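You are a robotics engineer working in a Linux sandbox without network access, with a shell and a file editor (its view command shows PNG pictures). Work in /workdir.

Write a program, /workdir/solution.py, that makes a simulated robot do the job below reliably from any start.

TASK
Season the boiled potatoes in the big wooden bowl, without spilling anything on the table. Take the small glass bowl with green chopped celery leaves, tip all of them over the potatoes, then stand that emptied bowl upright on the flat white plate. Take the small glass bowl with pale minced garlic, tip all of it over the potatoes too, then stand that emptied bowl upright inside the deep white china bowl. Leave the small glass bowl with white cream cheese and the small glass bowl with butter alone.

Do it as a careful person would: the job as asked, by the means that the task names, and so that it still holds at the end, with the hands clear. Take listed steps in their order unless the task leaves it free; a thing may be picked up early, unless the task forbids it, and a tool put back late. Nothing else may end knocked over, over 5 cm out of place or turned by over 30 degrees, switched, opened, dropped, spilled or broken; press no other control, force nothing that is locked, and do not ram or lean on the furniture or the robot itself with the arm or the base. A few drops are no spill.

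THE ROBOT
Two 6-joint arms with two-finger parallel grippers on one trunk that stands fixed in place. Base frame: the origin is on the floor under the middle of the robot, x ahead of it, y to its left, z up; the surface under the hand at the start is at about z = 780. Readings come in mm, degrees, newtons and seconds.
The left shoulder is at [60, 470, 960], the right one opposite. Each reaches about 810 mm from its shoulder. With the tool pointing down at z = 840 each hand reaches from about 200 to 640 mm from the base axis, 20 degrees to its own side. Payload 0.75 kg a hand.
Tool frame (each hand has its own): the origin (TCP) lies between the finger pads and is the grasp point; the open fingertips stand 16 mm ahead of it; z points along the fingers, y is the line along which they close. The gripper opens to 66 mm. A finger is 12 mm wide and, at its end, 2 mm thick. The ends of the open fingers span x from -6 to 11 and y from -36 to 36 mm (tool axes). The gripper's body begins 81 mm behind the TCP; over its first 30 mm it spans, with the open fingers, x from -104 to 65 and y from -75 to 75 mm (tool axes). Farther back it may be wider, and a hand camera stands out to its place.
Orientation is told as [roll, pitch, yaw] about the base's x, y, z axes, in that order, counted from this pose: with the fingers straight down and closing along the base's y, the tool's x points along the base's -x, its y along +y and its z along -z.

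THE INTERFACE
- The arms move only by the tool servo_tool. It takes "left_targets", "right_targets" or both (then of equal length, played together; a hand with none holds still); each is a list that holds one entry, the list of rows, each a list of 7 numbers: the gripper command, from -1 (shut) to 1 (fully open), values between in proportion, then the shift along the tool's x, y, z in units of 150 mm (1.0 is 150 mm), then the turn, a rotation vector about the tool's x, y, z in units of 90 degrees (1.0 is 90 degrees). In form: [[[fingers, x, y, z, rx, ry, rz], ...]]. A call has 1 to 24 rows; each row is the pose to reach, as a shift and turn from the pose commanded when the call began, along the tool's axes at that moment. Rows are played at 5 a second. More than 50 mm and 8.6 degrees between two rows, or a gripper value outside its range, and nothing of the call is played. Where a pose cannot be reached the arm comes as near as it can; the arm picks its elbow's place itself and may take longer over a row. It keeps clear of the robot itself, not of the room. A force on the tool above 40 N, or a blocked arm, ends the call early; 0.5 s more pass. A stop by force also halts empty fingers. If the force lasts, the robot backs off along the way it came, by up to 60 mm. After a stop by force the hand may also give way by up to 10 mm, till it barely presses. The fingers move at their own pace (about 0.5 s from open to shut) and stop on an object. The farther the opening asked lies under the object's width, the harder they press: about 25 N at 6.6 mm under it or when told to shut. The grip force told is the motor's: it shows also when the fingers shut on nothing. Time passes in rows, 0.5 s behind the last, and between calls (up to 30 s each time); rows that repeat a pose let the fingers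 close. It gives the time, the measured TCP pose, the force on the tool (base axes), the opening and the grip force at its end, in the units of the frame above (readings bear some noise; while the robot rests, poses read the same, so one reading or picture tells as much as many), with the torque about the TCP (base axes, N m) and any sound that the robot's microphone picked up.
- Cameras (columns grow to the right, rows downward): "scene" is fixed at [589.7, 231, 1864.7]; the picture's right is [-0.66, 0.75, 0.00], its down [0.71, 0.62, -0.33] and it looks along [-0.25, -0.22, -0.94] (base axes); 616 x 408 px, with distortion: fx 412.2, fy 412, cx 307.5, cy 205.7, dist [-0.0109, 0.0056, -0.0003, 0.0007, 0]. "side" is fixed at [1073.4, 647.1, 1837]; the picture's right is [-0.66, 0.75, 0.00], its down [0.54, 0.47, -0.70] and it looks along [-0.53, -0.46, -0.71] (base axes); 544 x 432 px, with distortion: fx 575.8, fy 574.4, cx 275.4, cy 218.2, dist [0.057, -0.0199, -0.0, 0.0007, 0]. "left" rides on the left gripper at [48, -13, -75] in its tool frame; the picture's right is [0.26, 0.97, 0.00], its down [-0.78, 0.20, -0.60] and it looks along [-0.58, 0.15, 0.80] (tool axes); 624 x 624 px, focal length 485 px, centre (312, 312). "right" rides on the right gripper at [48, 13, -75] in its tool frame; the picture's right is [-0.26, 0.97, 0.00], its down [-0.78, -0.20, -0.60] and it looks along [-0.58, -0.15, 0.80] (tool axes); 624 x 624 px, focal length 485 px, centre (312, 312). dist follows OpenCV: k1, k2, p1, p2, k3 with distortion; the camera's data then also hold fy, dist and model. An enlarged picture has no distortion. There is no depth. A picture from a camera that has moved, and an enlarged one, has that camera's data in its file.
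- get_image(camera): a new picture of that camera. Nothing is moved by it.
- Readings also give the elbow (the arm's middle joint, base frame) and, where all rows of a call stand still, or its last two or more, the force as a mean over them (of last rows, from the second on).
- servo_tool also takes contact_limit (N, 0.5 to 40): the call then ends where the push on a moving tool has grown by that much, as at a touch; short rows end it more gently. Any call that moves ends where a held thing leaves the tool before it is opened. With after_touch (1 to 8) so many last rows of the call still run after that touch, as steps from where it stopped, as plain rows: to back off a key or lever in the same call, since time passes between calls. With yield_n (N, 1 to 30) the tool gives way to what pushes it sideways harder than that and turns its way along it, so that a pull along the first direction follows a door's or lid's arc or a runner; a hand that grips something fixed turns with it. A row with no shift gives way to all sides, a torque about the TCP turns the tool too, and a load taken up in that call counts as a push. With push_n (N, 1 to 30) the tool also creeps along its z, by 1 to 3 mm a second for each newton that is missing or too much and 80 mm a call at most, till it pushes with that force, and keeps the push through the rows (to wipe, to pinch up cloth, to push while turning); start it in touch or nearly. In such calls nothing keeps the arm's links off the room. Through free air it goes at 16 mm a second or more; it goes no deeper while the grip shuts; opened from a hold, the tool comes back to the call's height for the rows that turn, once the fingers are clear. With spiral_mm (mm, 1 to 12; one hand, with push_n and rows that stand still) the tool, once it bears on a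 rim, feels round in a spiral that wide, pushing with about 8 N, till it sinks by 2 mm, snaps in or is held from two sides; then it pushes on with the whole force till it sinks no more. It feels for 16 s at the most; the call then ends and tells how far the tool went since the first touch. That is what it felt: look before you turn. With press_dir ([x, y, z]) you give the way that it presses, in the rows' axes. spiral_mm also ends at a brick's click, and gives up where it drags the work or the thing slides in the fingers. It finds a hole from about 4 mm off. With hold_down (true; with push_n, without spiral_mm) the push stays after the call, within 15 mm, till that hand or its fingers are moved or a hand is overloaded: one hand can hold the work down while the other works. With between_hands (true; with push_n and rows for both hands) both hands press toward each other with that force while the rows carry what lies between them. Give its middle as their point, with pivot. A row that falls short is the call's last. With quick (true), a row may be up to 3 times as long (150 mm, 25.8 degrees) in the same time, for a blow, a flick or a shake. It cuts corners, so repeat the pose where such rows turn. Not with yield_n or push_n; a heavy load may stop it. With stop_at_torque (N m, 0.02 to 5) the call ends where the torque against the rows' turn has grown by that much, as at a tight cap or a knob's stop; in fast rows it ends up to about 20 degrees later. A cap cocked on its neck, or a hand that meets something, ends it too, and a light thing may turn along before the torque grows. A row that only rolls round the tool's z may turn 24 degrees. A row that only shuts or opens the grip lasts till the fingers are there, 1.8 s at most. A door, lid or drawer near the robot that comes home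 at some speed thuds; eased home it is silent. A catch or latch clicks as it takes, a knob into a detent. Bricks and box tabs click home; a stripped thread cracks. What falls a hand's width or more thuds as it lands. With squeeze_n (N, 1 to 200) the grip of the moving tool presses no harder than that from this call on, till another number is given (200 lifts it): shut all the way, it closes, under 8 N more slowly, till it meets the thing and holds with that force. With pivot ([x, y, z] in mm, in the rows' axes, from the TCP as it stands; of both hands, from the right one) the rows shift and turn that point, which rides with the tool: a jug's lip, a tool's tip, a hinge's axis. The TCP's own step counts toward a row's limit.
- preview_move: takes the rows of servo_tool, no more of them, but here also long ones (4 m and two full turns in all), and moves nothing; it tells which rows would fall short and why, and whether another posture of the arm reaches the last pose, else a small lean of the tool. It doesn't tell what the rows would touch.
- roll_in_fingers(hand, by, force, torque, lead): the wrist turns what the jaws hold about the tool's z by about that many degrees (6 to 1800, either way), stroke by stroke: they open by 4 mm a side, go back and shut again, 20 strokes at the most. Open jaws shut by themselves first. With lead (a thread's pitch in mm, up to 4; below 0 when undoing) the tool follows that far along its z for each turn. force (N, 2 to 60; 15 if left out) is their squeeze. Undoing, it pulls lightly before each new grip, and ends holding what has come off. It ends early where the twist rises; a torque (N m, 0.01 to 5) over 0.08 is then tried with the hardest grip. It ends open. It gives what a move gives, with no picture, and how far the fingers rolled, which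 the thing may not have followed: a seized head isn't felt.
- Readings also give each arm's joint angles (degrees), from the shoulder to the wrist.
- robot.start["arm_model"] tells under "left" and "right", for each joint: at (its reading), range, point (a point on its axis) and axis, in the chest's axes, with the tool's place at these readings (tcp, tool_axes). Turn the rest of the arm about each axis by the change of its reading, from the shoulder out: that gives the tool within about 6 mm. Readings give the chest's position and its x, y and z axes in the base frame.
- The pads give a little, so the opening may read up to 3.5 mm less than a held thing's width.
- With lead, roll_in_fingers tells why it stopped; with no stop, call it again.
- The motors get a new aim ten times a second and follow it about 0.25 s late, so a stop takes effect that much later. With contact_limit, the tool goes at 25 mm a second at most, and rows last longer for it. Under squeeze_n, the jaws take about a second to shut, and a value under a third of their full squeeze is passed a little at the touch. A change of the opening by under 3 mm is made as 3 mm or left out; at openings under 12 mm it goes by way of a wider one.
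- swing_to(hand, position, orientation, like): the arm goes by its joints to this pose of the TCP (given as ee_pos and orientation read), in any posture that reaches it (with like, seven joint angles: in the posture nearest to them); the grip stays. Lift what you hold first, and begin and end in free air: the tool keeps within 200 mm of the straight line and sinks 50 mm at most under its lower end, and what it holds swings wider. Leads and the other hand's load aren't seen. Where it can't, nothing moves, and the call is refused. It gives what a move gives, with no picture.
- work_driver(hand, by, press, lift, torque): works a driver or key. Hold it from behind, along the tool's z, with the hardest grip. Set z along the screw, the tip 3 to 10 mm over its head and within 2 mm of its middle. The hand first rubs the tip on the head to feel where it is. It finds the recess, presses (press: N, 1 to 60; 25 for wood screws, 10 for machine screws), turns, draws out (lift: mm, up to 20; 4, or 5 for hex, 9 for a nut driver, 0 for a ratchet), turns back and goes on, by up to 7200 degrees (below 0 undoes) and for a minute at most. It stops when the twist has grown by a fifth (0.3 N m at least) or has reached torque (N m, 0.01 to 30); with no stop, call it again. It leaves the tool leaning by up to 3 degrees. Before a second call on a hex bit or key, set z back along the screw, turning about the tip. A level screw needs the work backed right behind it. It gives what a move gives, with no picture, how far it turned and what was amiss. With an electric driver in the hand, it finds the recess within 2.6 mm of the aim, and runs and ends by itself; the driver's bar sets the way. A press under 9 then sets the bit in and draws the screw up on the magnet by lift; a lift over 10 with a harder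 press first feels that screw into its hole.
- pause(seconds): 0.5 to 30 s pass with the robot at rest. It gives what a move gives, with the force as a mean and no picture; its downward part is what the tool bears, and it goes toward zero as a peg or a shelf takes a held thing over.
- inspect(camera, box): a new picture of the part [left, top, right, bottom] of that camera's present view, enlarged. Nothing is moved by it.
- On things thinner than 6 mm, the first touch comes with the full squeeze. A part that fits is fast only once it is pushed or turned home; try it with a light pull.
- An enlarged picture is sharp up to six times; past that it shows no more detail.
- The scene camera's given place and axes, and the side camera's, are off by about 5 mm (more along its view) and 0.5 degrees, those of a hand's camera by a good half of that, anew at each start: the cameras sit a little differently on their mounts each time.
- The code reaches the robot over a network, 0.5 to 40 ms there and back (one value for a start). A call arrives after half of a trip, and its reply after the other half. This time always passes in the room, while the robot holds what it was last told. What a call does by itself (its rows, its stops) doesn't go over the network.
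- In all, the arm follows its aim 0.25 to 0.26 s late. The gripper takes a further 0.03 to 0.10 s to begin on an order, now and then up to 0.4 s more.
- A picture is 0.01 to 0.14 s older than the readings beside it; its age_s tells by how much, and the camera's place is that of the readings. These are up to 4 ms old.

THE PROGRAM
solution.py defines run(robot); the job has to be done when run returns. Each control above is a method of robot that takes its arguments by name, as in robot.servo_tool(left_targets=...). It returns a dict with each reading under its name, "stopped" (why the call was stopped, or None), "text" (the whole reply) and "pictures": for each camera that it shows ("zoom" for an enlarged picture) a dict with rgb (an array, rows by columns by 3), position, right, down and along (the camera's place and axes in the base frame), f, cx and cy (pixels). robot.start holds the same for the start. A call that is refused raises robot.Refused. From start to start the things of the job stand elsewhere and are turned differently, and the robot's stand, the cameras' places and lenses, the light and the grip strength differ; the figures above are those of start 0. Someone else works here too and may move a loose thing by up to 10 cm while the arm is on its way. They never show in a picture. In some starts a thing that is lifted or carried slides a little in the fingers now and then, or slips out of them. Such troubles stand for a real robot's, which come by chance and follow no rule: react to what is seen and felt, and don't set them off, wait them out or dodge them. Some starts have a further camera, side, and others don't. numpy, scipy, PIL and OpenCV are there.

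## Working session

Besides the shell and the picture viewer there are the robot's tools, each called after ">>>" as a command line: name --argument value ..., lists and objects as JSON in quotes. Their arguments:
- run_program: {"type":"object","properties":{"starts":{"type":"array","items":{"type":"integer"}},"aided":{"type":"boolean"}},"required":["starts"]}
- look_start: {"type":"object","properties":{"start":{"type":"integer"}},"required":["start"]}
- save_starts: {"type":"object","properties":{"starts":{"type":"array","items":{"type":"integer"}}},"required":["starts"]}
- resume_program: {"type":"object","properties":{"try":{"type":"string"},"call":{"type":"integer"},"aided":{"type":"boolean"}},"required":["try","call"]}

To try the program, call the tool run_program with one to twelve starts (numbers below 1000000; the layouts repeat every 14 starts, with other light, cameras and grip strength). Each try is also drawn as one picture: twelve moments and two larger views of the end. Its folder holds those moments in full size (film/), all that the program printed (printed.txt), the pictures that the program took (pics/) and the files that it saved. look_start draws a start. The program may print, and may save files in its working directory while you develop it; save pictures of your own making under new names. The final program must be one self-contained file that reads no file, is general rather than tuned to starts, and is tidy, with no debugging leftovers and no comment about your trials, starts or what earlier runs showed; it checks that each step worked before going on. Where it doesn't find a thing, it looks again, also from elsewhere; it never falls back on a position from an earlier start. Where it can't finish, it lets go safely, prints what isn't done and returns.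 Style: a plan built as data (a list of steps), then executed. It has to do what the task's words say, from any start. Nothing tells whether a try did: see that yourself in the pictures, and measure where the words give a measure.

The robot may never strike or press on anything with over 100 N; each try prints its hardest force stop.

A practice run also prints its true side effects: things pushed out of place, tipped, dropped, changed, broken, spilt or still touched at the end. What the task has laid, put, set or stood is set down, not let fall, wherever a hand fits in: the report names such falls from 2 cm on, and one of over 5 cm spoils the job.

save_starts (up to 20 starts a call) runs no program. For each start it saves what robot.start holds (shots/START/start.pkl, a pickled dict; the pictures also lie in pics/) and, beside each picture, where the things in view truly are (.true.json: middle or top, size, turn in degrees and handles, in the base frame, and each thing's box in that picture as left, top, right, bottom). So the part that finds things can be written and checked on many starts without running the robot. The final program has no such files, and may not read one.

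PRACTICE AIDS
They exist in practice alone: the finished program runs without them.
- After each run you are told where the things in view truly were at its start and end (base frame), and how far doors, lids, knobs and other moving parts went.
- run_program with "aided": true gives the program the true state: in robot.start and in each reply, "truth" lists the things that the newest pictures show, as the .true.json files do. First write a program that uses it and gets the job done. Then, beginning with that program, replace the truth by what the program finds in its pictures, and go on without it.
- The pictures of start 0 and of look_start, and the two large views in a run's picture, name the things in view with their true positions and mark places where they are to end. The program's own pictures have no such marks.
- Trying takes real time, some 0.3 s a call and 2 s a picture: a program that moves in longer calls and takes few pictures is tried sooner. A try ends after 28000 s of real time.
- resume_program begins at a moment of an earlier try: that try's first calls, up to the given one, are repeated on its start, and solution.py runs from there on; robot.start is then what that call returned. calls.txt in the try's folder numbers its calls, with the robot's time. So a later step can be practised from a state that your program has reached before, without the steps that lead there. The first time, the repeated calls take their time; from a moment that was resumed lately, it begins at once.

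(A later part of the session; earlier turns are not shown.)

View /workdir/tmp/a.png

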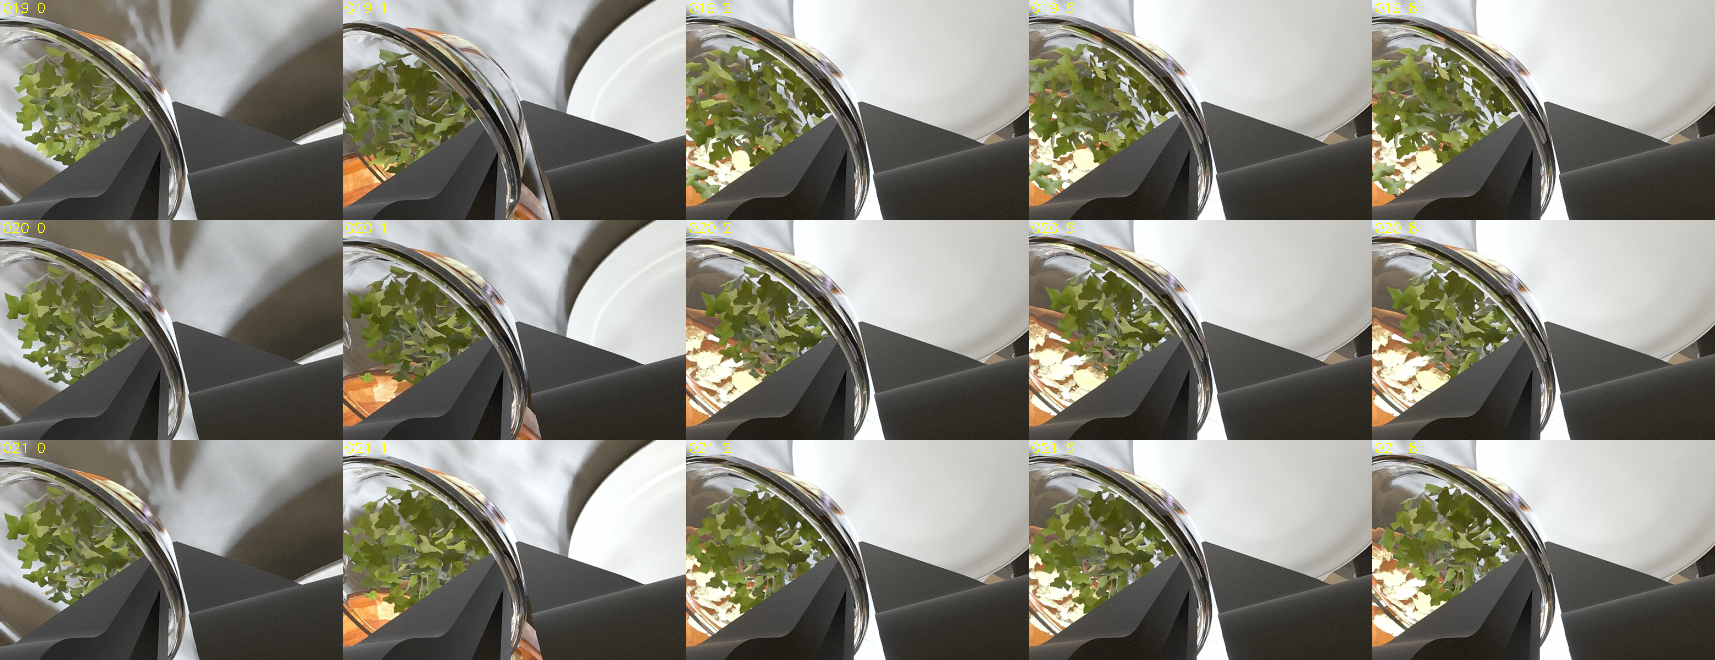

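```bash
cd /workdir; cat dev/p1.py
```

```text
"""Season the potatoes from two small glass bowls, and stand each emptied bowl where it belongs.

A glass bowl is wider than the jaws, so it is pinched by its wall and emptied by rolling the wrist.
The fixed cameras tell roughly where things are; the hand's camera guides the last centimetres.
Lengths are in mm, angles in degrees, places in the base frame.
"""
from dataclasses import dataclass

import cv2
import numpy as np
from scipy.optimize import least_squares
from scipy.signal import fftconvolve
from scipy.spatial import Delaunay
from scipy.spatial.transform import Rotation


# ---------------------------------------------------------------- the things and the plan

TABLE = 780.0


@dataclass(frozen=True)
class Vessel:
    """A round vessel, known by the size of its rim and by what shows inside it.
    Its flat floor lies that high over the table, and leaves that much room round a glass bowl's foot."""
    name: str
    radius: float
    height: float
    inside: str
    floor: float = 0.0
    room: float = 0.0

    @property
    def rim_z(self):
        return TABLE + self.height


CELERY = Vessel("celery bowl", 43.5, 41.0, "green")
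GARLIC = Vessel("garlic bowl", 43.5, 41.0, "pale grains")
WOOD = Vessel("wooden bowl", 147.0, 84.0, "brown")
PLATE = Vessel("white plate", 99.0, 19.0, "white", floor=6.0, room=35.0)
CHINA = Vessel("china bowl", 74.0, 67.0, "white", floor=8.0, room=7.0)
JUG = Vessel("milk jug", 42.0, 41.0, "milk")
GLASS_RADIUS, GLASS_HEIGHT = CELERY.radius, CELERY.height
GLASS_FOOT = 25.0       # radius of a glass bowl's foot
GLASS_FLARE = 17.0      # lean of its wall
FILL_Z = TABLE + 20.0   # level of what it holds


@dataclass(frozen=True)
class Step:
    action: str
    glass: Vessel
    target: Vessel
    words: str


PLAN = [
    Step("take", CELERY, PLATE, "take the celery bowl"),
    Step("tip", CELERY, WOOD, "tip the celery over the potatoes"),
    Step("stand", CELERY, PLATE, "stand the celery bowl on the plate"),
    Step("take", GARLIC, CHINA, "take the garlic bowl"),
    Step("tip", GARLIC, WOOD, "tip the garlic over the potatoes"),
    Step("stand", GARLIC, CHINA, "stand the garlic bowl in the china bowl"),
    Step("check", CELERY, PLATE, "see that the celery bowl is still on the plate"),
    Step("check", GARLIC, CHINA, "see that the garlic bowl is still in the china bowl"),
]


class Setback(Exception):
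    """A step did not work out, and may be tried again."""


# ---------------------------------------------------------------- geometry

UP = np.array([0.0, 0.0, 1.0])
FLAT = np.array([1.0, 1.0, 0.0])
TOOL_DOWN = np.diag([-1.0, 1.0, -1.0])


def unit(v):
    return np.asarray(v, float) / np.linalg.norm(v)


def turn(vector):
    return Rotation.from_rotvec(np.asarray(vector, float), degrees=True).as_matrix()


def turn_vector(matrix):
    return Rotation.from_matrix(matrix).as_rotvec(degrees=True)


def heading(angle):
    return np.array([np.cos(np.radians(angle)), np.sin(np.radians(angle)), 0.0])


def bearing(v):
    return np.degrees(np.arctan2(v[1], v[0]))


def angle_between(a, b):
    return np.degrees(np.arccos(np.clip(unit(a) @ unit(b), -1, 1)))


def apart(a, b):
    """Distance of two places as seen from above."""
    return np.linalg.norm((np.asarray(a) - b)[..., :2], axis=-1)


def at_height(place, z):
    return np.array([place[0], place[1], z])


def spokes(normal, count):
    first = unit(np.cross([0.0, 1.0, 0.0] if abs(normal[1]) < 0.9 else [1.0, 0.0, 0.0], normal))
    angles = np.linspace(0, 2 * np.pi, count, endpoint=False)
    return np.outer(np.cos(angles), first) + np.outer(np.sin(angles), np.cross(normal, first))


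def subdivide(start, poses, stride, twist):
    """Poses (place, axes) that lead from start through the given ones in small steps."""
    steps = []
    for (p0, r0), (p1, r1) in zip([start] + poses, poses):
        w = turn_vector(r0.T @ r1)
        n = max(1, int(np.ceil(max(np.linalg.norm(p1 - p0) / stride, np.linalg.norm(w) / twist))))
        steps += [(p0 + (p1 - p0) * k / n, r0 @ turn(w * k / n)) for k in range(1, n + 1)]
    return steps


# ---------------------------------------------------------------- reading pictures

class View:
    """A picture and the camera that took it; shift corrects the camera's place, in its own axes."""

    def __init__(self, picture, shift=(0.0, 0.0, 0.0), white=None):
        self.rgb = np.asarray(picture["rgb"], np.float32)
        self.axes = np.array([picture["right"], picture["down"], picture["along"]], float)
        self.place = np.asarray(picture["position"], float) + np.asarray(shift) @ self.axes
        self.focal = np.array([picture["f"], picture.get("fy", picture["f"])], float)
        self.centre = np.array([picture["cx"], picture["cy"]], float)
        self.dist = np.asarray(picture.get("dist", np.zeros(5)), float)
        self.size = np.array(self.rgb.shape[1::-1])
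        self.white = self.colour_cast() if white is None else white
        self.masked = np.zeros(self.rgb.shape[:2], np.uint8)

    def colour_cast(self):
        pixels = self.rgb.reshape(-1, 3)[::3] + 1
        top = pixels.max(1)
        greys = pixels[(pixels.min(1) > 0.72 * top) & (top > 50) & (top < 250)]
        if len(greys) < 100:
            return np.ones(3, np.float32)
        greys = greys[greys.mean(1) >= np.median(greys.mean(1))]
        return np.median(greys / greys.mean(1, keepdims=True), 0)

    def project(self, points):
        seen = (np.asarray(points, float) - self.place) @ self.axes.T
        depth = np.maximum(seen[..., 2], 1e-3)
        x, y = np.clip(seen[..., 0] / depth, -3, 3), np.clip(seen[..., 1] / depth, -3, 3)
        k1, k2, p1, p2, k3 = self.dist
        r2 = np.minimum(x * x + y * y, 1.5)
        gain = 1 + r2 * (k1 + r2 * (k2 + r2 * k3))
        u = x * gain + 2 * p1 * x * y + p2 * (r2 + 2 * x * x)
        v = y * gain + 2 * p2 * x * y + p1 * (r2 + 2 * y * y)
        return np.stack([u, v], -1) * self.focal + self.centre - 0.5

    def pixel_size(self, place):
        return np.linalg.norm(place - self.place) / self.focal[0]

    def mask(self, outline):
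        cv2.fillPoly(self.masked, [np.rint(outline).astype(np.int32)], 1)

    def mask_fingers(self, place, axes, gap):
        """Hide the part of a hand's picture that nearly shut fingers take up."""
        side = np.array([[14.5, gap / 2 + 26, -30.0], [6.7, gap / 2 + 2, 18.0]])
        uv = self.project(place + np.concatenate([side * [1, -1, 1], side[::-1]]) @ axes.T)
        width, height = self.size
        self.mask([[0, uv[0, 1] - 20], *uv, [width, uv[-1, 1] - 20], [width, height], [0, height]])

    def sample(self, points, blur=0.0):
        """The colours at a grid of places, and which of these places are in view."""
        uv = self.project(points).astype(np.float32)
        image = cv2.GaussianBlur(self.rgb, (0, 0), blur) if blur > 0.3 else self.rgb
        colours = cv2.remap(image, uv[..., 0], uv[..., 1], cv2.INTER_LINEAR, borderMode=cv2.BORDER_REPLICATE)
        free = cv2.remap(self.masked, uv[..., 0], uv[..., 1], cv2.INTER_NEAREST) == 0
        return colours, free & ((uv >= 1) & (uv <= self.size - 2)).all(-1)

    def plan(self, centre, half, step):
        """A level square about centre, as seen from straight above: places, colours, in view."""
        ticks = np.arange(-half, half + step / 2, step)
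        grid = centre + np.stack(np.meshgrid(ticks, ticks, 0.0), -1)[:, :, 0]
        return (grid, *self.sample(grid, 0.4 * step / self.pixel_size(centre)))


def colour_mask(kind, image, white):
    """Where a plan shows that kind of stuff; pale grains show at a step of 1 mm."""
    image = (image + 4) / white
    level = np.log(image.mean(-1))
    tint = np.log(cv2.GaussianBlur(image, (0, 0), 1.5))
    yellow, red = (tint[..., 0] + tint[..., 1]) / 2 - tint[..., 2], tint[..., 0] - tint[..., 1]
    grain = cv2.GaussianBlur(np.abs(level - cv2.GaussianBlur(level, (0, 0), 1.6)), (0, 0), 1.5)
    return {
        "green": (yellow > 0.35) & (red < 0.03),
        "pale grains": (yellow > 0.06) & (yellow < 0.28) & (np.abs(red) < 0.08) & (grain > 0.03) & (level > np.log(70)),
        "brown": (yellow > 0.35) & (red > 0.25),
        "white": (np.abs(yellow) < 0.2) & (np.abs(red) < 0.12) & (level > np.log(55)),
        "milk": (np.abs(yellow) < 0.12) & (grain < 0.015) & (level > np.log(130)),
        "purple": (yellow < -0.12) & (red > 0.06) & (level > np.log(45)),
    }[kind]


def share_within(mask, outer, inner=0.0):
    """For each pixel, the share of the mask in a ring about it."""
    ticks = np.arange(-int(outer), int(outer) + 1)
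    distance = np.hypot(*np.meshgrid(ticks, ticks))
    kernel = ((distance <= outer) & (distance >= inner)).astype(float)
    return fftconvolve(mask.astype(float), kernel / kernel.sum(), mode="same")


def edge_field(image, valid, floor=0.08):
    """Edges as complex numbers: twice their direction, and a strength that levels off at 1."""
    level = np.sqrt(cv2.GaussianBlur(image, (0, 0), 0.8) + 10)
    slope = (cv2.Sobel(level, cv2.CV_32F, 1, 0) + 1j * cv2.Sobel(level, cv2.CV_32F, 0, 1)) / 8
    field = (slope ** 2).mean(-1) / ((np.abs(slope) ** 2).mean(-1) + floor ** 2)
    return field * cv2.erode(valid.astype(np.uint8), np.ones((5, 5), np.uint8))


def ring_scores(field, radius, width):
    """For each pixel, the share of a circle about it along which edges run."""
    reach = int(radius + 3 * width + 1)
    ticks = np.arange(-reach, reach + 1)
    offset = ticks[None, :] + 1j * ticks[:, None]
    weight = np.exp(-0.5 * ((np.abs(offset) - radius) / width) ** 2)
    kernel = weight * np.exp(-2j * np.angle(offset)) / weight.sum()
    return fftconvolve(field, kernel.astype(np.complex64), mode="same").real


def peak(scores, grid):
    at = np.unravel_index(scores.argmax(), scores.shape)
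    return float(scores[at]), grid[at]


def match_vessel(view, vessel, guess, reach, step=2.0, least=1.0):
    """Score and middle of the best rim of a large vessel within reach of guess.
    A rim is judged by the part that is in view, as long as that is the least share of it."""
    grid, image, valid = view.plan(guess, reach + vessel.radius + 10, step)
    radius = vessel.radius / step
    scores = ring_scores(edge_field(image, valid), radius, 0.9)
    scores /= np.maximum(share_within(valid, radius + 1, radius - 1), least)
    band = (0.95 * radius, 0.7 * radius)
    inside = share_within(colour_mask(vessel.inside, image, view.white) & valid, *band)
    inside /= np.maximum(share_within(valid, *band), least / 2)
    return peak(scores * np.clip(inside / 0.4, 0, 1) * (apart(grid, guess) <= reach), grid)


def match_filling(view, glass, guess, reach, wood):
    """Share and middle of the patch outside the wooden bowl that looks most like that bowl's filling."""
    grid, image, valid = view.plan(at_height(guess, FILL_Z), reach + 25, 1.0)
    share = share_within(colour_mask(glass.inside, image, view.white) & valid, 22)
    return peak(share * (apart(grid, guess) <= reach) * (apart(grid, wood) > WOOD.radius), grid)


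def match_ring(view, guess, reach):
    """Score and middle of the best ring of a glass bowl's size, in a picture from afar."""
    grid, image, valid = view.plan(guess, reach + GLASS_RADIUS + 8, 1.0)
    scores = ring_scores(edge_field(image, valid), GLASS_RADIUS - 1, 1.0)
    return peak(scores * (apart(grid, guess) <= reach), grid)


def match_glass(view, guess, reach, spread):
    """Score and middle of a level glass rim in a close picture; its apparent size gives its distance."""
    step = 0.6
    grid, image, valid = view.plan(guess, reach + GLASS_RADIUS * (1 + spread) + 8, step)
    field = edge_field(image, valid)
    near = np.linalg.norm(grid - guess, axis=-1) <= reach
    radii = np.arange(1 - spread, 1 + spread + 0.06, 0.018) * GLASS_RADIUS
    rings = [ring_scores(field, r / step - 1.2, 1.3) for r in radii]
    best = (0.0, guess)
    for radius, ring, beyond in zip(radii, rings, rings[3:]):
        score, centre = peak((ring - 0.6 * np.maximum(beyond, 0)) * near, grid)
        if score > best[0]:
            best = (score, view.place + (centre - view.place) * GLASS_RADIUS / radius)
    return best


def shows_leftovers(view, glass, rim):
    """Whether a glass bowl that stands on something white holds a spot that is yellower or greener than its ground."""
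    grid, image, valid = view.plan(rim - GLASS_HEIGHT / 2 * UP, 1.6 * GLASS_RADIUS, 0.5)
    outline = view.project(np.concatenate([rim + (GLASS_RADIUS + 1) * spokes(UP, 40),
                                           rim - GLASS_HEIGHT * UP + GLASS_FOOT * spokes(UP, 40)]))
    inside = valid & (Delaunay(outline).find_simplex(view.project(grid)) >= 0)
    tint = np.log(cv2.GaussianBlur(image, (0, 0), 1.5) + 4)
    red, green, blue = np.moveaxis(tint - np.median(tint[inside], 0), -1, 0)
    yellow = np.clip(64 + 250 * (green - blue - np.maximum(red - green, 0)), 0, 255).astype(np.uint8)
    spots = cv2.erode((yellow / 250 - cv2.medianBlur(yellow, 41) / 250), cv2.getStructuringElement(cv2.MORPH_ELLIPSE, (7, 7)))
    return spots[inside].max() > (0.2 if glass.inside == "green" else 0.036)


def filling_pattern(view, rim, axes, half):
    """The fine pattern of a held bowl's filling, much the same in any light; axes are those of the bowl."""
    ticks = np.arange(-half, half, 0.3)
    image, valid = view.sample(rim + (np.stack(np.meshgrid(ticks, ticks, 0.0), -1)[:, :, 0] + [2, 0, -25]) @ axes.T)
    level = np.log(cv2.GaussianBlur(image.mean(-1), (0, 0), 1.0) + 10)
    edges = np.log(np.hypot(cv2.Sobel(level, cv2.CV_32F, 1, 0), cv2.Sobel(level, cv2.CV_32F, 0, 1)) + 0.05)
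    return (edges - cv2.GaussianBlur(edges, (0, 0), 5)) * cv2.erode(valid.astype(np.uint8), np.ones((9, 9), np.uint8))


def trace_rim(view, centre, normal, window):
    """Points of the outermost clear edge near a glass rim, on up to 120 spokes."""
    rays = spokes(normal, 600)
    pixel = view.pixel_size(centre)
    radii = GLASS_RADIUS + np.arange(-window - 2 * pixel, window + 2 * pixel, pixel / 2)
    strip, valid = view.sample(centre + radii[:, None, None] * rays)
    level = cv2.GaussianBlur(np.sqrt(strip + 10), (0, 0), sigmaX=2.0, sigmaY=1.4)
    across, along = (np.sqrt((np.gradient(level, axis=axis) ** 2).mean(-1)) for axis in (0, 1))
    along *= (pixel / 2) / (2 * np.pi * GLASS_RADIUS / len(rays))
    points = []
    for k in range(0, len(rays), 5):
        g = across[:, k]
        edges = [i for i in range(3, len(g) - 3)
                 if g[i - 1] <= g[i] > g[i + 1] and g[i] > max(0.03, 0.35 * g.max(), 2 * along[i, k])]
        if edges and valid[:, k].all():
            points.append(centre + radii[edges[-1]] * rays[k])
    return np.array(points).reshape(-1, 3)


def fit_glass(view, centre, slack):
    """Refine the rim of a standing glass bowl: the share of it that was traced, its middle and its axis.
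    Its height (mm) and tilt (degrees) stay about within slack."""
    def circle(x):
        return centre + x[:3], turn([x[3], x[4], 0.0]) @ UP

    def misses(x, rays):
        middle, normal = circle(x)
        hits = view.place + rays * (((middle - view.place) @ normal) / (rays @ normal))[:, None]
        return np.linalg.norm(hits - middle, axis=1) - GLASS_RADIUS

    def residuals(x, rays, scale):
        miss = misses(x, rays) / scale
        return np.concatenate([np.sign(miss) * np.sqrt(np.log1p(miss ** 2)), x / [30.0, 30.0, slack, slack, slack]])

    x = np.zeros(5)
    for window in (3.0, 2.0, 1.2):
        rays = trace_rim(view, *circle(x), window) - view.place
        if len(rays) < 12:
            return (0.0, *circle(x))
        x = least_squares(residuals, x, args=(rays, 0.2 * window)).x
    return (np.sum(np.abs(misses(x, rays)) < 0.42) / 120, *circle(x))


# Outline edges near the tip of one open finger, in tool axes; the other finger mirrors them.
FINGER_EDGES = np.array([[[-2.9, 33.0, 16.0], [6.7, 33.0, 16.0]],
                         [[-2.9, 33.0, 16.0], [-14.4, 33.0, -35.0]],
                         [[6.7, 34.6, 16.0], [12.3, 50.7, -15.0]]])


def match_fingers(picture, place, axes):
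    """Score and shift of a hand's camera on its mount, from where it shows the open fingers."""
    view = View(picture)
    edges = np.concatenate([FINGER_EDGES, FINGER_EDGES * [1, -1, 1]])
    t = np.linspace(0.06, 0.94, 24)[:, None]
    seen = (place + (edges[:, None, 0] * (1 - t) + edges[:, None, 1] * t) @ axes.T - view.place) @ view.axes.T

    def pixels(shifts):
        d = seen - shifts[..., None, None, :]
        return d[..., :2] / d[..., 2:] * view.focal + view.centre - 0.5

    runs = np.diff(pixels(np.zeros(3))[:, [0, -1]], axis=1)[:, 0]
    field = edge_field(view.rgb, view.masked == 0, 0.15)
    aligned = [(-field * np.exp(-2j * np.arctan2(run[1], run[0]))).real for run in runs]
    score, shift = 0.0, np.zeros(3)
    for blur, ticks in ((2.5, np.linspace(-11, 11, 31)), (1.0, np.linspace(-1.2, 1.2, 13))):
        shifts = shift + np.stack(np.meshgrid(ticks, ticks, ticks), -1).reshape(-1, 3)
        uv = np.clip(np.rint(pixels(shifts)).astype(int), 0, view.size - 1)
        scores = [cv2.GaussianBlur(m, (0, 0), blur)[uv[:, k, :, 1], uv[:, k, :, 0]].mean(-1) for k, m in enumerate(aligned)]
        score, shift = peak(np.mean(scores, 0), shifts)
    return score, shift
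```

```bash
cd /workdir; cat dev/p2.py
```

```text
# ---------------------------------------------------------------- the arms

JAW_SPAN = 66.0
PARKED = np.array([-30.0, 5.0, 75.0, 0.0, 100.0, 60.0])
SAG = 20.0        # how far a rising hand stays under its command
STIFFNESS = 1.2   # N for each mm that a hand is kept from its command


class Linkage:
    """Kinematics of one arm: turntable, shoulder, elbow and a spherical wrist."""

    def __init__(self, model, chest, sense):
        points = np.array(model["point"]) + chest
        self.sense = sense
        self.shoulder = points[1]
        self.upper = np.linalg.norm(points[3] - points[1])
        self.fore = np.linalg.norm(points[5] - points[3])
        self.hand = np.linalg.norm(np.array(model["tcp"]) + chest - points[5])
        lean = bearing((points[3] - points[1]) @ np.stack([UP, heading(sense * model["at"][0])], 1))
        self.crank = lean - model["at"][1]
        self.limits = np.delete(np.array(model["range"]), 2, 0)

    @staticmethod
    def forearm_axes(azimuth, rise):
        ahead = heading(azimuth) * np.cos(np.radians(rise)) + UP * np.sin(np.radians(rise))
        left = heading(azimuth + 90)
        return np.stack([np.cross(left, ahead), left, ahead], 1)

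    def pose(self, q):
        azimuth, lean = self.sense * q[0], np.radians(q[1] + self.crank)
        elbow = self.shoulder + self.upper * (heading(azimuth) * np.sin(lean) + UP * np.cos(lean))
        forearm = self.forearm_axes(azimuth, 90 - q[1] - q[2])
        wrist = Rotation.from_euler("ZYZ", [self.sense * q[3], q[4], self.sense * q[5]], degrees=True)
        axes = forearm @ wrist.as_matrix()
        return elbow + self.fore * forearm[:, 2] + self.hand * axes[:, 2], axes

    def wrist(self, place, axes):
        """The wrist's place relative to the shoulder."""
        return place - self.hand * axes[:, 2] - self.shoulder

    def joints(self, place, axes):
        """Joint angles with the elbow up and the wrist bent forward; None beyond reach."""
        wrist = self.wrist(place, axes)
        out, span = np.hypot(*wrist[:2]), np.linalg.norm(wrist)
        if not 60 < span < self.upper + self.fore - 2:
            return None
        lean = np.arctan2(out, wrist[2]) - np.arccos((self.upper ** 2 + span ** 2 - self.fore ** 2) / (2 * self.upper * span))
        rise = np.degrees(np.arctan2(wrist[2] - self.upper * np.cos(lean), out - self.upper * np.sin(lean)))
        m = self.forearm_axes(bearing(wrist), rise).T @ axes
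        shoulder = np.degrees(lean) - self.crank
        return np.array([self.sense * bearing(wrist), shoulder, 90 - shoulder - rise, self.sense * bearing(m[:, 2]),
                         angle_between(m[:, 2], UP), self.sense * bearing([-m[2, 0], m[2, 1]])])

    def margin(self, poses):
        """Degrees that a run of close poses keeps from limits and singular postures; below 0 it fails."""
        q = [self.joints(*pose) for pose in poses]
        if any(row is None for row in q):
            return -1.0
        q = np.array(q)
        if np.abs(np.diff(q, axis=0)).max(initial=0) > 45:
            return -1.0
        return min((q - self.limits[:, 0]).min() - 6, (self.limits[:, 1] - q).min() - 6, q[:, 4].min() - 12, q[:, 2].min() - 12)


class Arm:
    """One arm with its hand and camera. It keeps both the pose it read last and the pose it was told."""

    def __init__(self, robot, side):
        self.robot, self.side = robot, side
        self.sense = 1 if side == "right" else -1
        self.linkage = Linkage(robot.start["arm_model"][side], np.array(robot.start["chest position"]), self.sense)
        self.trim = np.eye(3)  # turn from the hand's axes as they are read to its true ones
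        self.read(robot.start)
        self.told = self.pose
        self.gap = JAW_SPAN
        self.mount_score, self.mount_shift = 0.0, np.zeros(3)
        self.rise = 0.0  # how much higher things are for this arm than they truly are

    def read(self, reply):
        self.place = np.array(reply[self.side + "_ee_pos"], float)
        self.axes = Rotation.from_euler("xyz", reply[self.side + "_orientation"], degrees=True).as_matrix() @ TOOL_DOWN @ self.trim
        self.joints = np.delete(np.array(reply[self.side + "_joint angles"], float), 2)
        self.force = np.array(reply[self.side + "_wrist_force"], float)
        self.opening = reply[self.side + "_opening"]

    @property
    def pose(self):
        return self.place, self.axes

    def play(self, poses):
        """Play the poses, one a row."""
        for first in range(0, len(poses), 24):
            part = poses[first:first + 24]
            place, axes = self.told
            rows = [[2 * self.gap / JAW_SPAN - 1, *(self.trim @ axes.T @ (p - place) / 150).tolist(),
                     *(self.trim @ turn_vector(axes.T @ r) / 90).tolist()] for p, r in part]
            reply = self.robot.servo_tool(**{self.side + "_targets": [rows]})
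            self.read(reply)
            self.told = self.pose if reply["stopped"] else part[-1]
            if reply["stopped"]:
                raise Setback(f"the {self.side} arm was stopped: {reply['stopped']}")

    def follow(self, poses, stride=25.0, twist=7.0):
        self.play(subdivide(self.told, poses, stride, twist))

    def shift(self, offset, stride=25.0):
        self.follow([(self.told[0] + offset, self.told[1])], stride)

    def steer(self, place, axes, stride=12.0):
        """Bring the pose as read to this one, allowing for how far the arm now trails its command."""
        self.follow([(self.told[0] + place - self.place, axes @ self.axes.T @ self.told[1])], stride)

    def swing(self, joints):
        """Go by the joints to a posture, in an arch over the table."""
        shares = np.linspace(0, 1, int(np.abs(joints - self.joints).max() / 2) + 2)[1:]
        arch = np.array([0, -min(10.0, np.abs(joints - self.joints).max() / 6), 0, 0, 0, 0])
        fine = [self.linkage.pose(self.joints + s * (joints - self.joints) + np.sin(np.pi * s) * arch) for s in shares]
        fine = [(place, axes @ self.trim) for place, axes in fine]
        poses = [self.told]
        for pose, following in zip(fine, fine[1:] + [None]):
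            if following is None or len(subdivide(poses[-1], [following], 40.0, 8.0)) > 1:
                poses.append(pose)
        self.follow(poses[1:], 40.0, 8.0)

    def swing_to(self, place, axes):
        joints = self.linkage.joints(place, axes @ self.trim.T)
        if joints is None:
            raise Setback(f"the {self.side} arm can't reach there")
        self.swing(joints)

    def park(self):
        """Swing aside, out of the fixed cameras' view of the table."""
        if np.abs(self.joints - PARKED).max() > 12:
            self.gap = JAW_SPAN
            self.swing(PARKED)

    def rest(self, rows):
        self.play([self.told] * rows)

    def resistance(self):
        """Grows, in mm of spring, as something keeps the hand from sinking."""
        return (self.place[2] - self.told[0][2] + self.force[2] / STIFFNESS) / 2

    def set_jaws(self, gap):
        self.gap = gap
        self.rest(4)

    def calibrate(self, picture):
        """Learn how the camera sits on its mount, if this picture shows the open fingers better than any before."""
        score, shift = match_fingers(picture, *self.pose)
        if score > max(self.mount_score, 0.3):
            self.mount_score, self.mount_shift = score, shift

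    def level(self, seen_up):
        """Correct the hand's axes by a thing that stands upright but looks tilted; gives the correcting turn."""
        correction = turn(np.degrees(np.cross(seen_up, UP)))
        change = self.axes.T @ correction @ self.axes
        self.trim, self.axes, self.told = self.trim @ change, self.axes @ change, (self.told[0], self.told[1] @ change)
        return correction

    def look(self):
        picture = dict(self.robot.get_image(camera=self.side)["pictures"][self.side])
        correction = self.axes @ self.trim @ self.axes.T
        picture["position"] = self.place + correction @ (picture["position"] - self.place)
        picture.update({axis: correction @ picture[axis] for axis in ("right", "down", "along")})
        if self.mount_score < 0.5 and self.opening > JAW_SPAN - 1:
            self.calibrate(picture)
        return View(picture, self.mount_shift)

    def look_past_fingers(self):
        view = self.look()
        view.mask_fingers(*self.pose, self.opening)
        return view


# ---------------------------------------------------------------- planning the poses

# Corner points of the hand behind the fingers, in tool axes: finger roots, rail, both camera housings, wrist.
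HAND_BODY = np.array([[x, y * sense, z] for sense in (1, -1) for x, y, z in (
    (-20, 40, -65), (35, 40, -65), (-22, 75, -81), (25, 75, -81), (-22, 75, -111), (25, 75, -111), (-22, 38, -81),
    (65, 25, -75), (65, 25, -111), (-63, 22, -105), (-104, 22, -93), (-113, 22, -116), (-85, 22, -135),
    (-35, 35, -150), (35, 35, -150), (-35, 35, -200), (35, 35, -200))], float)
# Points on the backs of the fingers, as they stand when they come and go.
FINGER_BACKS = np.array([[x, y * sense, z] for sense in (1, -1) for x in (-12, 12) for y, z in ((34, -28), (39, -58))], float)
STAND_FRONT, STAND_TOP = 175.0, 840.0  # the shelf that bears the arms
GRIP_DEPTH = 10.0                      # of the grasp point under the rim
HOVER, NEAR = 105.0, 45.0              # heights over the grasp from which the hand looks
LIP = 25.0                             # of a glass bowl's lowest point over the wooden bowl's rim
FULL_TILT = 140.0                      # at which nothing stays in a glass bowl


def clearance(points, obstacles):
    """Least distance of points from the table, the stand and upright cylinders (x, y, radius, top)."""
    room = min(points[:, 2].min() - TABLE,
               np.hypot(np.maximum(points[:, 0] - STAND_FRONT, 0), np.maximum(points[:, 2] - STAND_TOP, 0)).min())
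    for x, y, radius, top in obstacles:
        beside, above = apart(points, np.array([x, y, 0.0])) - radius, points[:, 2] - top
        outside = np.hypot(np.maximum(beside, 0), np.maximum(above, 0))
        room = min(room, np.where(outside > 0, outside, np.maximum(beside, above)).min())
    return room


def hand_clearance(place, axes, obstacles):
    return clearance(place + np.concatenate([HAND_BODY, FINGER_BACKS]) @ axes.T, obstacles)


def carry_height(start, end, obstacles):
    """Height of a glass rim at which the bowl clears what stands along its way."""
    way = np.linspace(start, end, 30)
    tops = [top for x, y, radius, top in obstacles if apart(way, np.array([x, y, 0.0])).min() < radius + GLASS_RADIUS + 25]
    return max(tops + [TABLE + 60]) + GLASS_HEIGHT + 30


class Grip:
    """A pinch of a glass bowl's wall, that deep under the rim. The fingers point straight down the wall,
    so that the pads lie flat on it and the squeeze can't twist the bowl."""

    def __init__(self, sense, depth=GRIP_DEPTH, flare=GLASS_FLARE):
        self.sense, self.depth = sense, depth
        self.level = turn([sense * flare, 0.0, 0.0]) @ turn(180 * UP) @ TOOL_DOWN  # tool axes for a level bowl at azimuth 0
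        pinched = (GLASS_RADIUS - 2.5) * heading(-90 * sense) + depth * self.level[:, 2]
        self.centre, self.axis = -pinched @ self.level, UP @ self.level  # of the rim, in tool axes

    def pattern(self, view, place, axes, half=14.0):
        return filling_pattern(view, self.rim(place, axes), axes @ self.level.T, half)

    def as_slid(self, pattern, view, place, axes):
        """This grip, or a shallower one for which a hand's picture shows that pattern of the filling better."""
        grips = [Grip(self.sense, self.depth - slide) for slide in range(0, 24, 2)]
        scores = [cv2.matchTemplate(grip.pattern(view, place, axes, 21.0), pattern, cv2.TM_CCOEFF_NORMED).max() for grip in grips]
        return grips[int(np.argmax(scores))] if max(scores) > 0.2 else self

    def upright(self, rim, azimuth):
        """The hand's pose for an upright bowl at rim, with the camera's side toward azimuth."""
        return self.holding(rim, turn(UP * azimuth) @ self.level)

    def holding(self, rim, axes):
        return rim - axes @ self.centre, axes

    def overlooking(self, rim, azimuth):
        """The pose from which the camera sees a standing bowl between the open fingers."""
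        axes = turn(UP * azimuth) @ self.level
        return rim - axes @ [-27.0, -6.0 * self.sense, HOVER + 5], axes

    def rim(self, place, axes):
        return place + axes @ self.centre

    def azimuth(self, axes):
        return bearing((axes @ self.level.T)[:, 0])


def choose_azimuth(arm, grip, rim, obstacles, start=None):
    """The best azimuth for an upright bowl at rim, with the fingers about on its near side; None if there is none."""
    toward = bearing(rim - arm.linkage.shoulder)
    best = (-np.inf, None)
    for swerve in range(-160, -15, 5):
        azimuth = toward + arm.sense * swerve
        low, high = grip.upright(rim, azimuth), grip.overlooking(rim, azimuth)
        way = subdivide(start, [high], 30.0, 8.0) if start else [high]
        margin = arm.linkage.margin(way + subdivide(high, [low], 30.0, 8.0))
        room = hand_clearance(*low, obstacles)
        if margin >= 0 and room >= -5:
            best = max(best, (min(room, 22) + min(margin, 15) - 0.1 * abs(swerve + 80), azimuth))
    return best[1]


def pour_poses(arm, grip, aim, azimuth, spin, obstacles):
    """Poses that turn the bowl over with its lip above aim, and how far the stream falls short of aim.
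    The fingers come to point toward azimuth, and the bowl spins under them, so that nothing runs past them."""
    poses, shortfall = [], 0.0
    for tilt in FULL_TILT * np.linspace(0, 1, 25) ** 1.3:
        spun = spin * (1 - np.exp(-tilt / 38))
        axes = turn(heading(azimuth - 90) * tilt) @ turn(UP * (azimuth - arm.sense * (90 + spun))) @ grip.level
        axis = axes @ grip.axis
        slope = np.hypot(*axis[:2])
        hang = max(GLASS_RADIUS * slope, GLASS_HEIGHT * axis[2] + (GLASS_FOOT + 6) * slope)
        rim = aim + UP * (LIP + hang + 1.5 * SAG * max(axis[2], 0)) - FLAT * axis * (10 + GLASS_RADIUS * axis[2])
        place = rim - axes @ grip.centre
        for _ in range(3):
            place = place + UP * max(0.0, 25 - hand_clearance(place, axes, obstacles))
        wrist = arm.linkage.wrist(place, axes)
        reach = np.sqrt(max((arm.linkage.upper + arm.linkage.fore - 45) ** 2 - wrist[2] ** 2, 0))
        short = max(0.0, np.hypot(*wrist[:2]) - reach)
        poses.append((place - short * unit(FLAT * wrist), axes))
        shortfall = max(shortfall, short - 1.5 * max(0.0, 65 - tilt))
    return poses, shortfall


def choose_pour(arm, grip, aim, obstacles, start):
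    """The best run of poses from an upright bowl to one turned over above aim; None if there is none."""
    toward = bearing(aim - arm.linkage.shoulder)
    best = (-np.inf, None)
    for swerve in (20, 28, 36, 44):
        for spin in (175, 150, 125):
            poses, shortfall = pour_poses(arm, grip, aim, toward + arm.sense * swerve, spin, obstacles)
            margin = arm.linkage.margin(subdivide(start, poses[:1], 30.0, 8.0) + poses)
            merit = min(margin, 10) - 0.3 * shortfall - 0.1 * poses[-3][0][2] + 0.1 * spin
            if margin >= 0 and shortfall < 80 and merit > best[0]:
                best = (merit, poses)
    return best[1]
```

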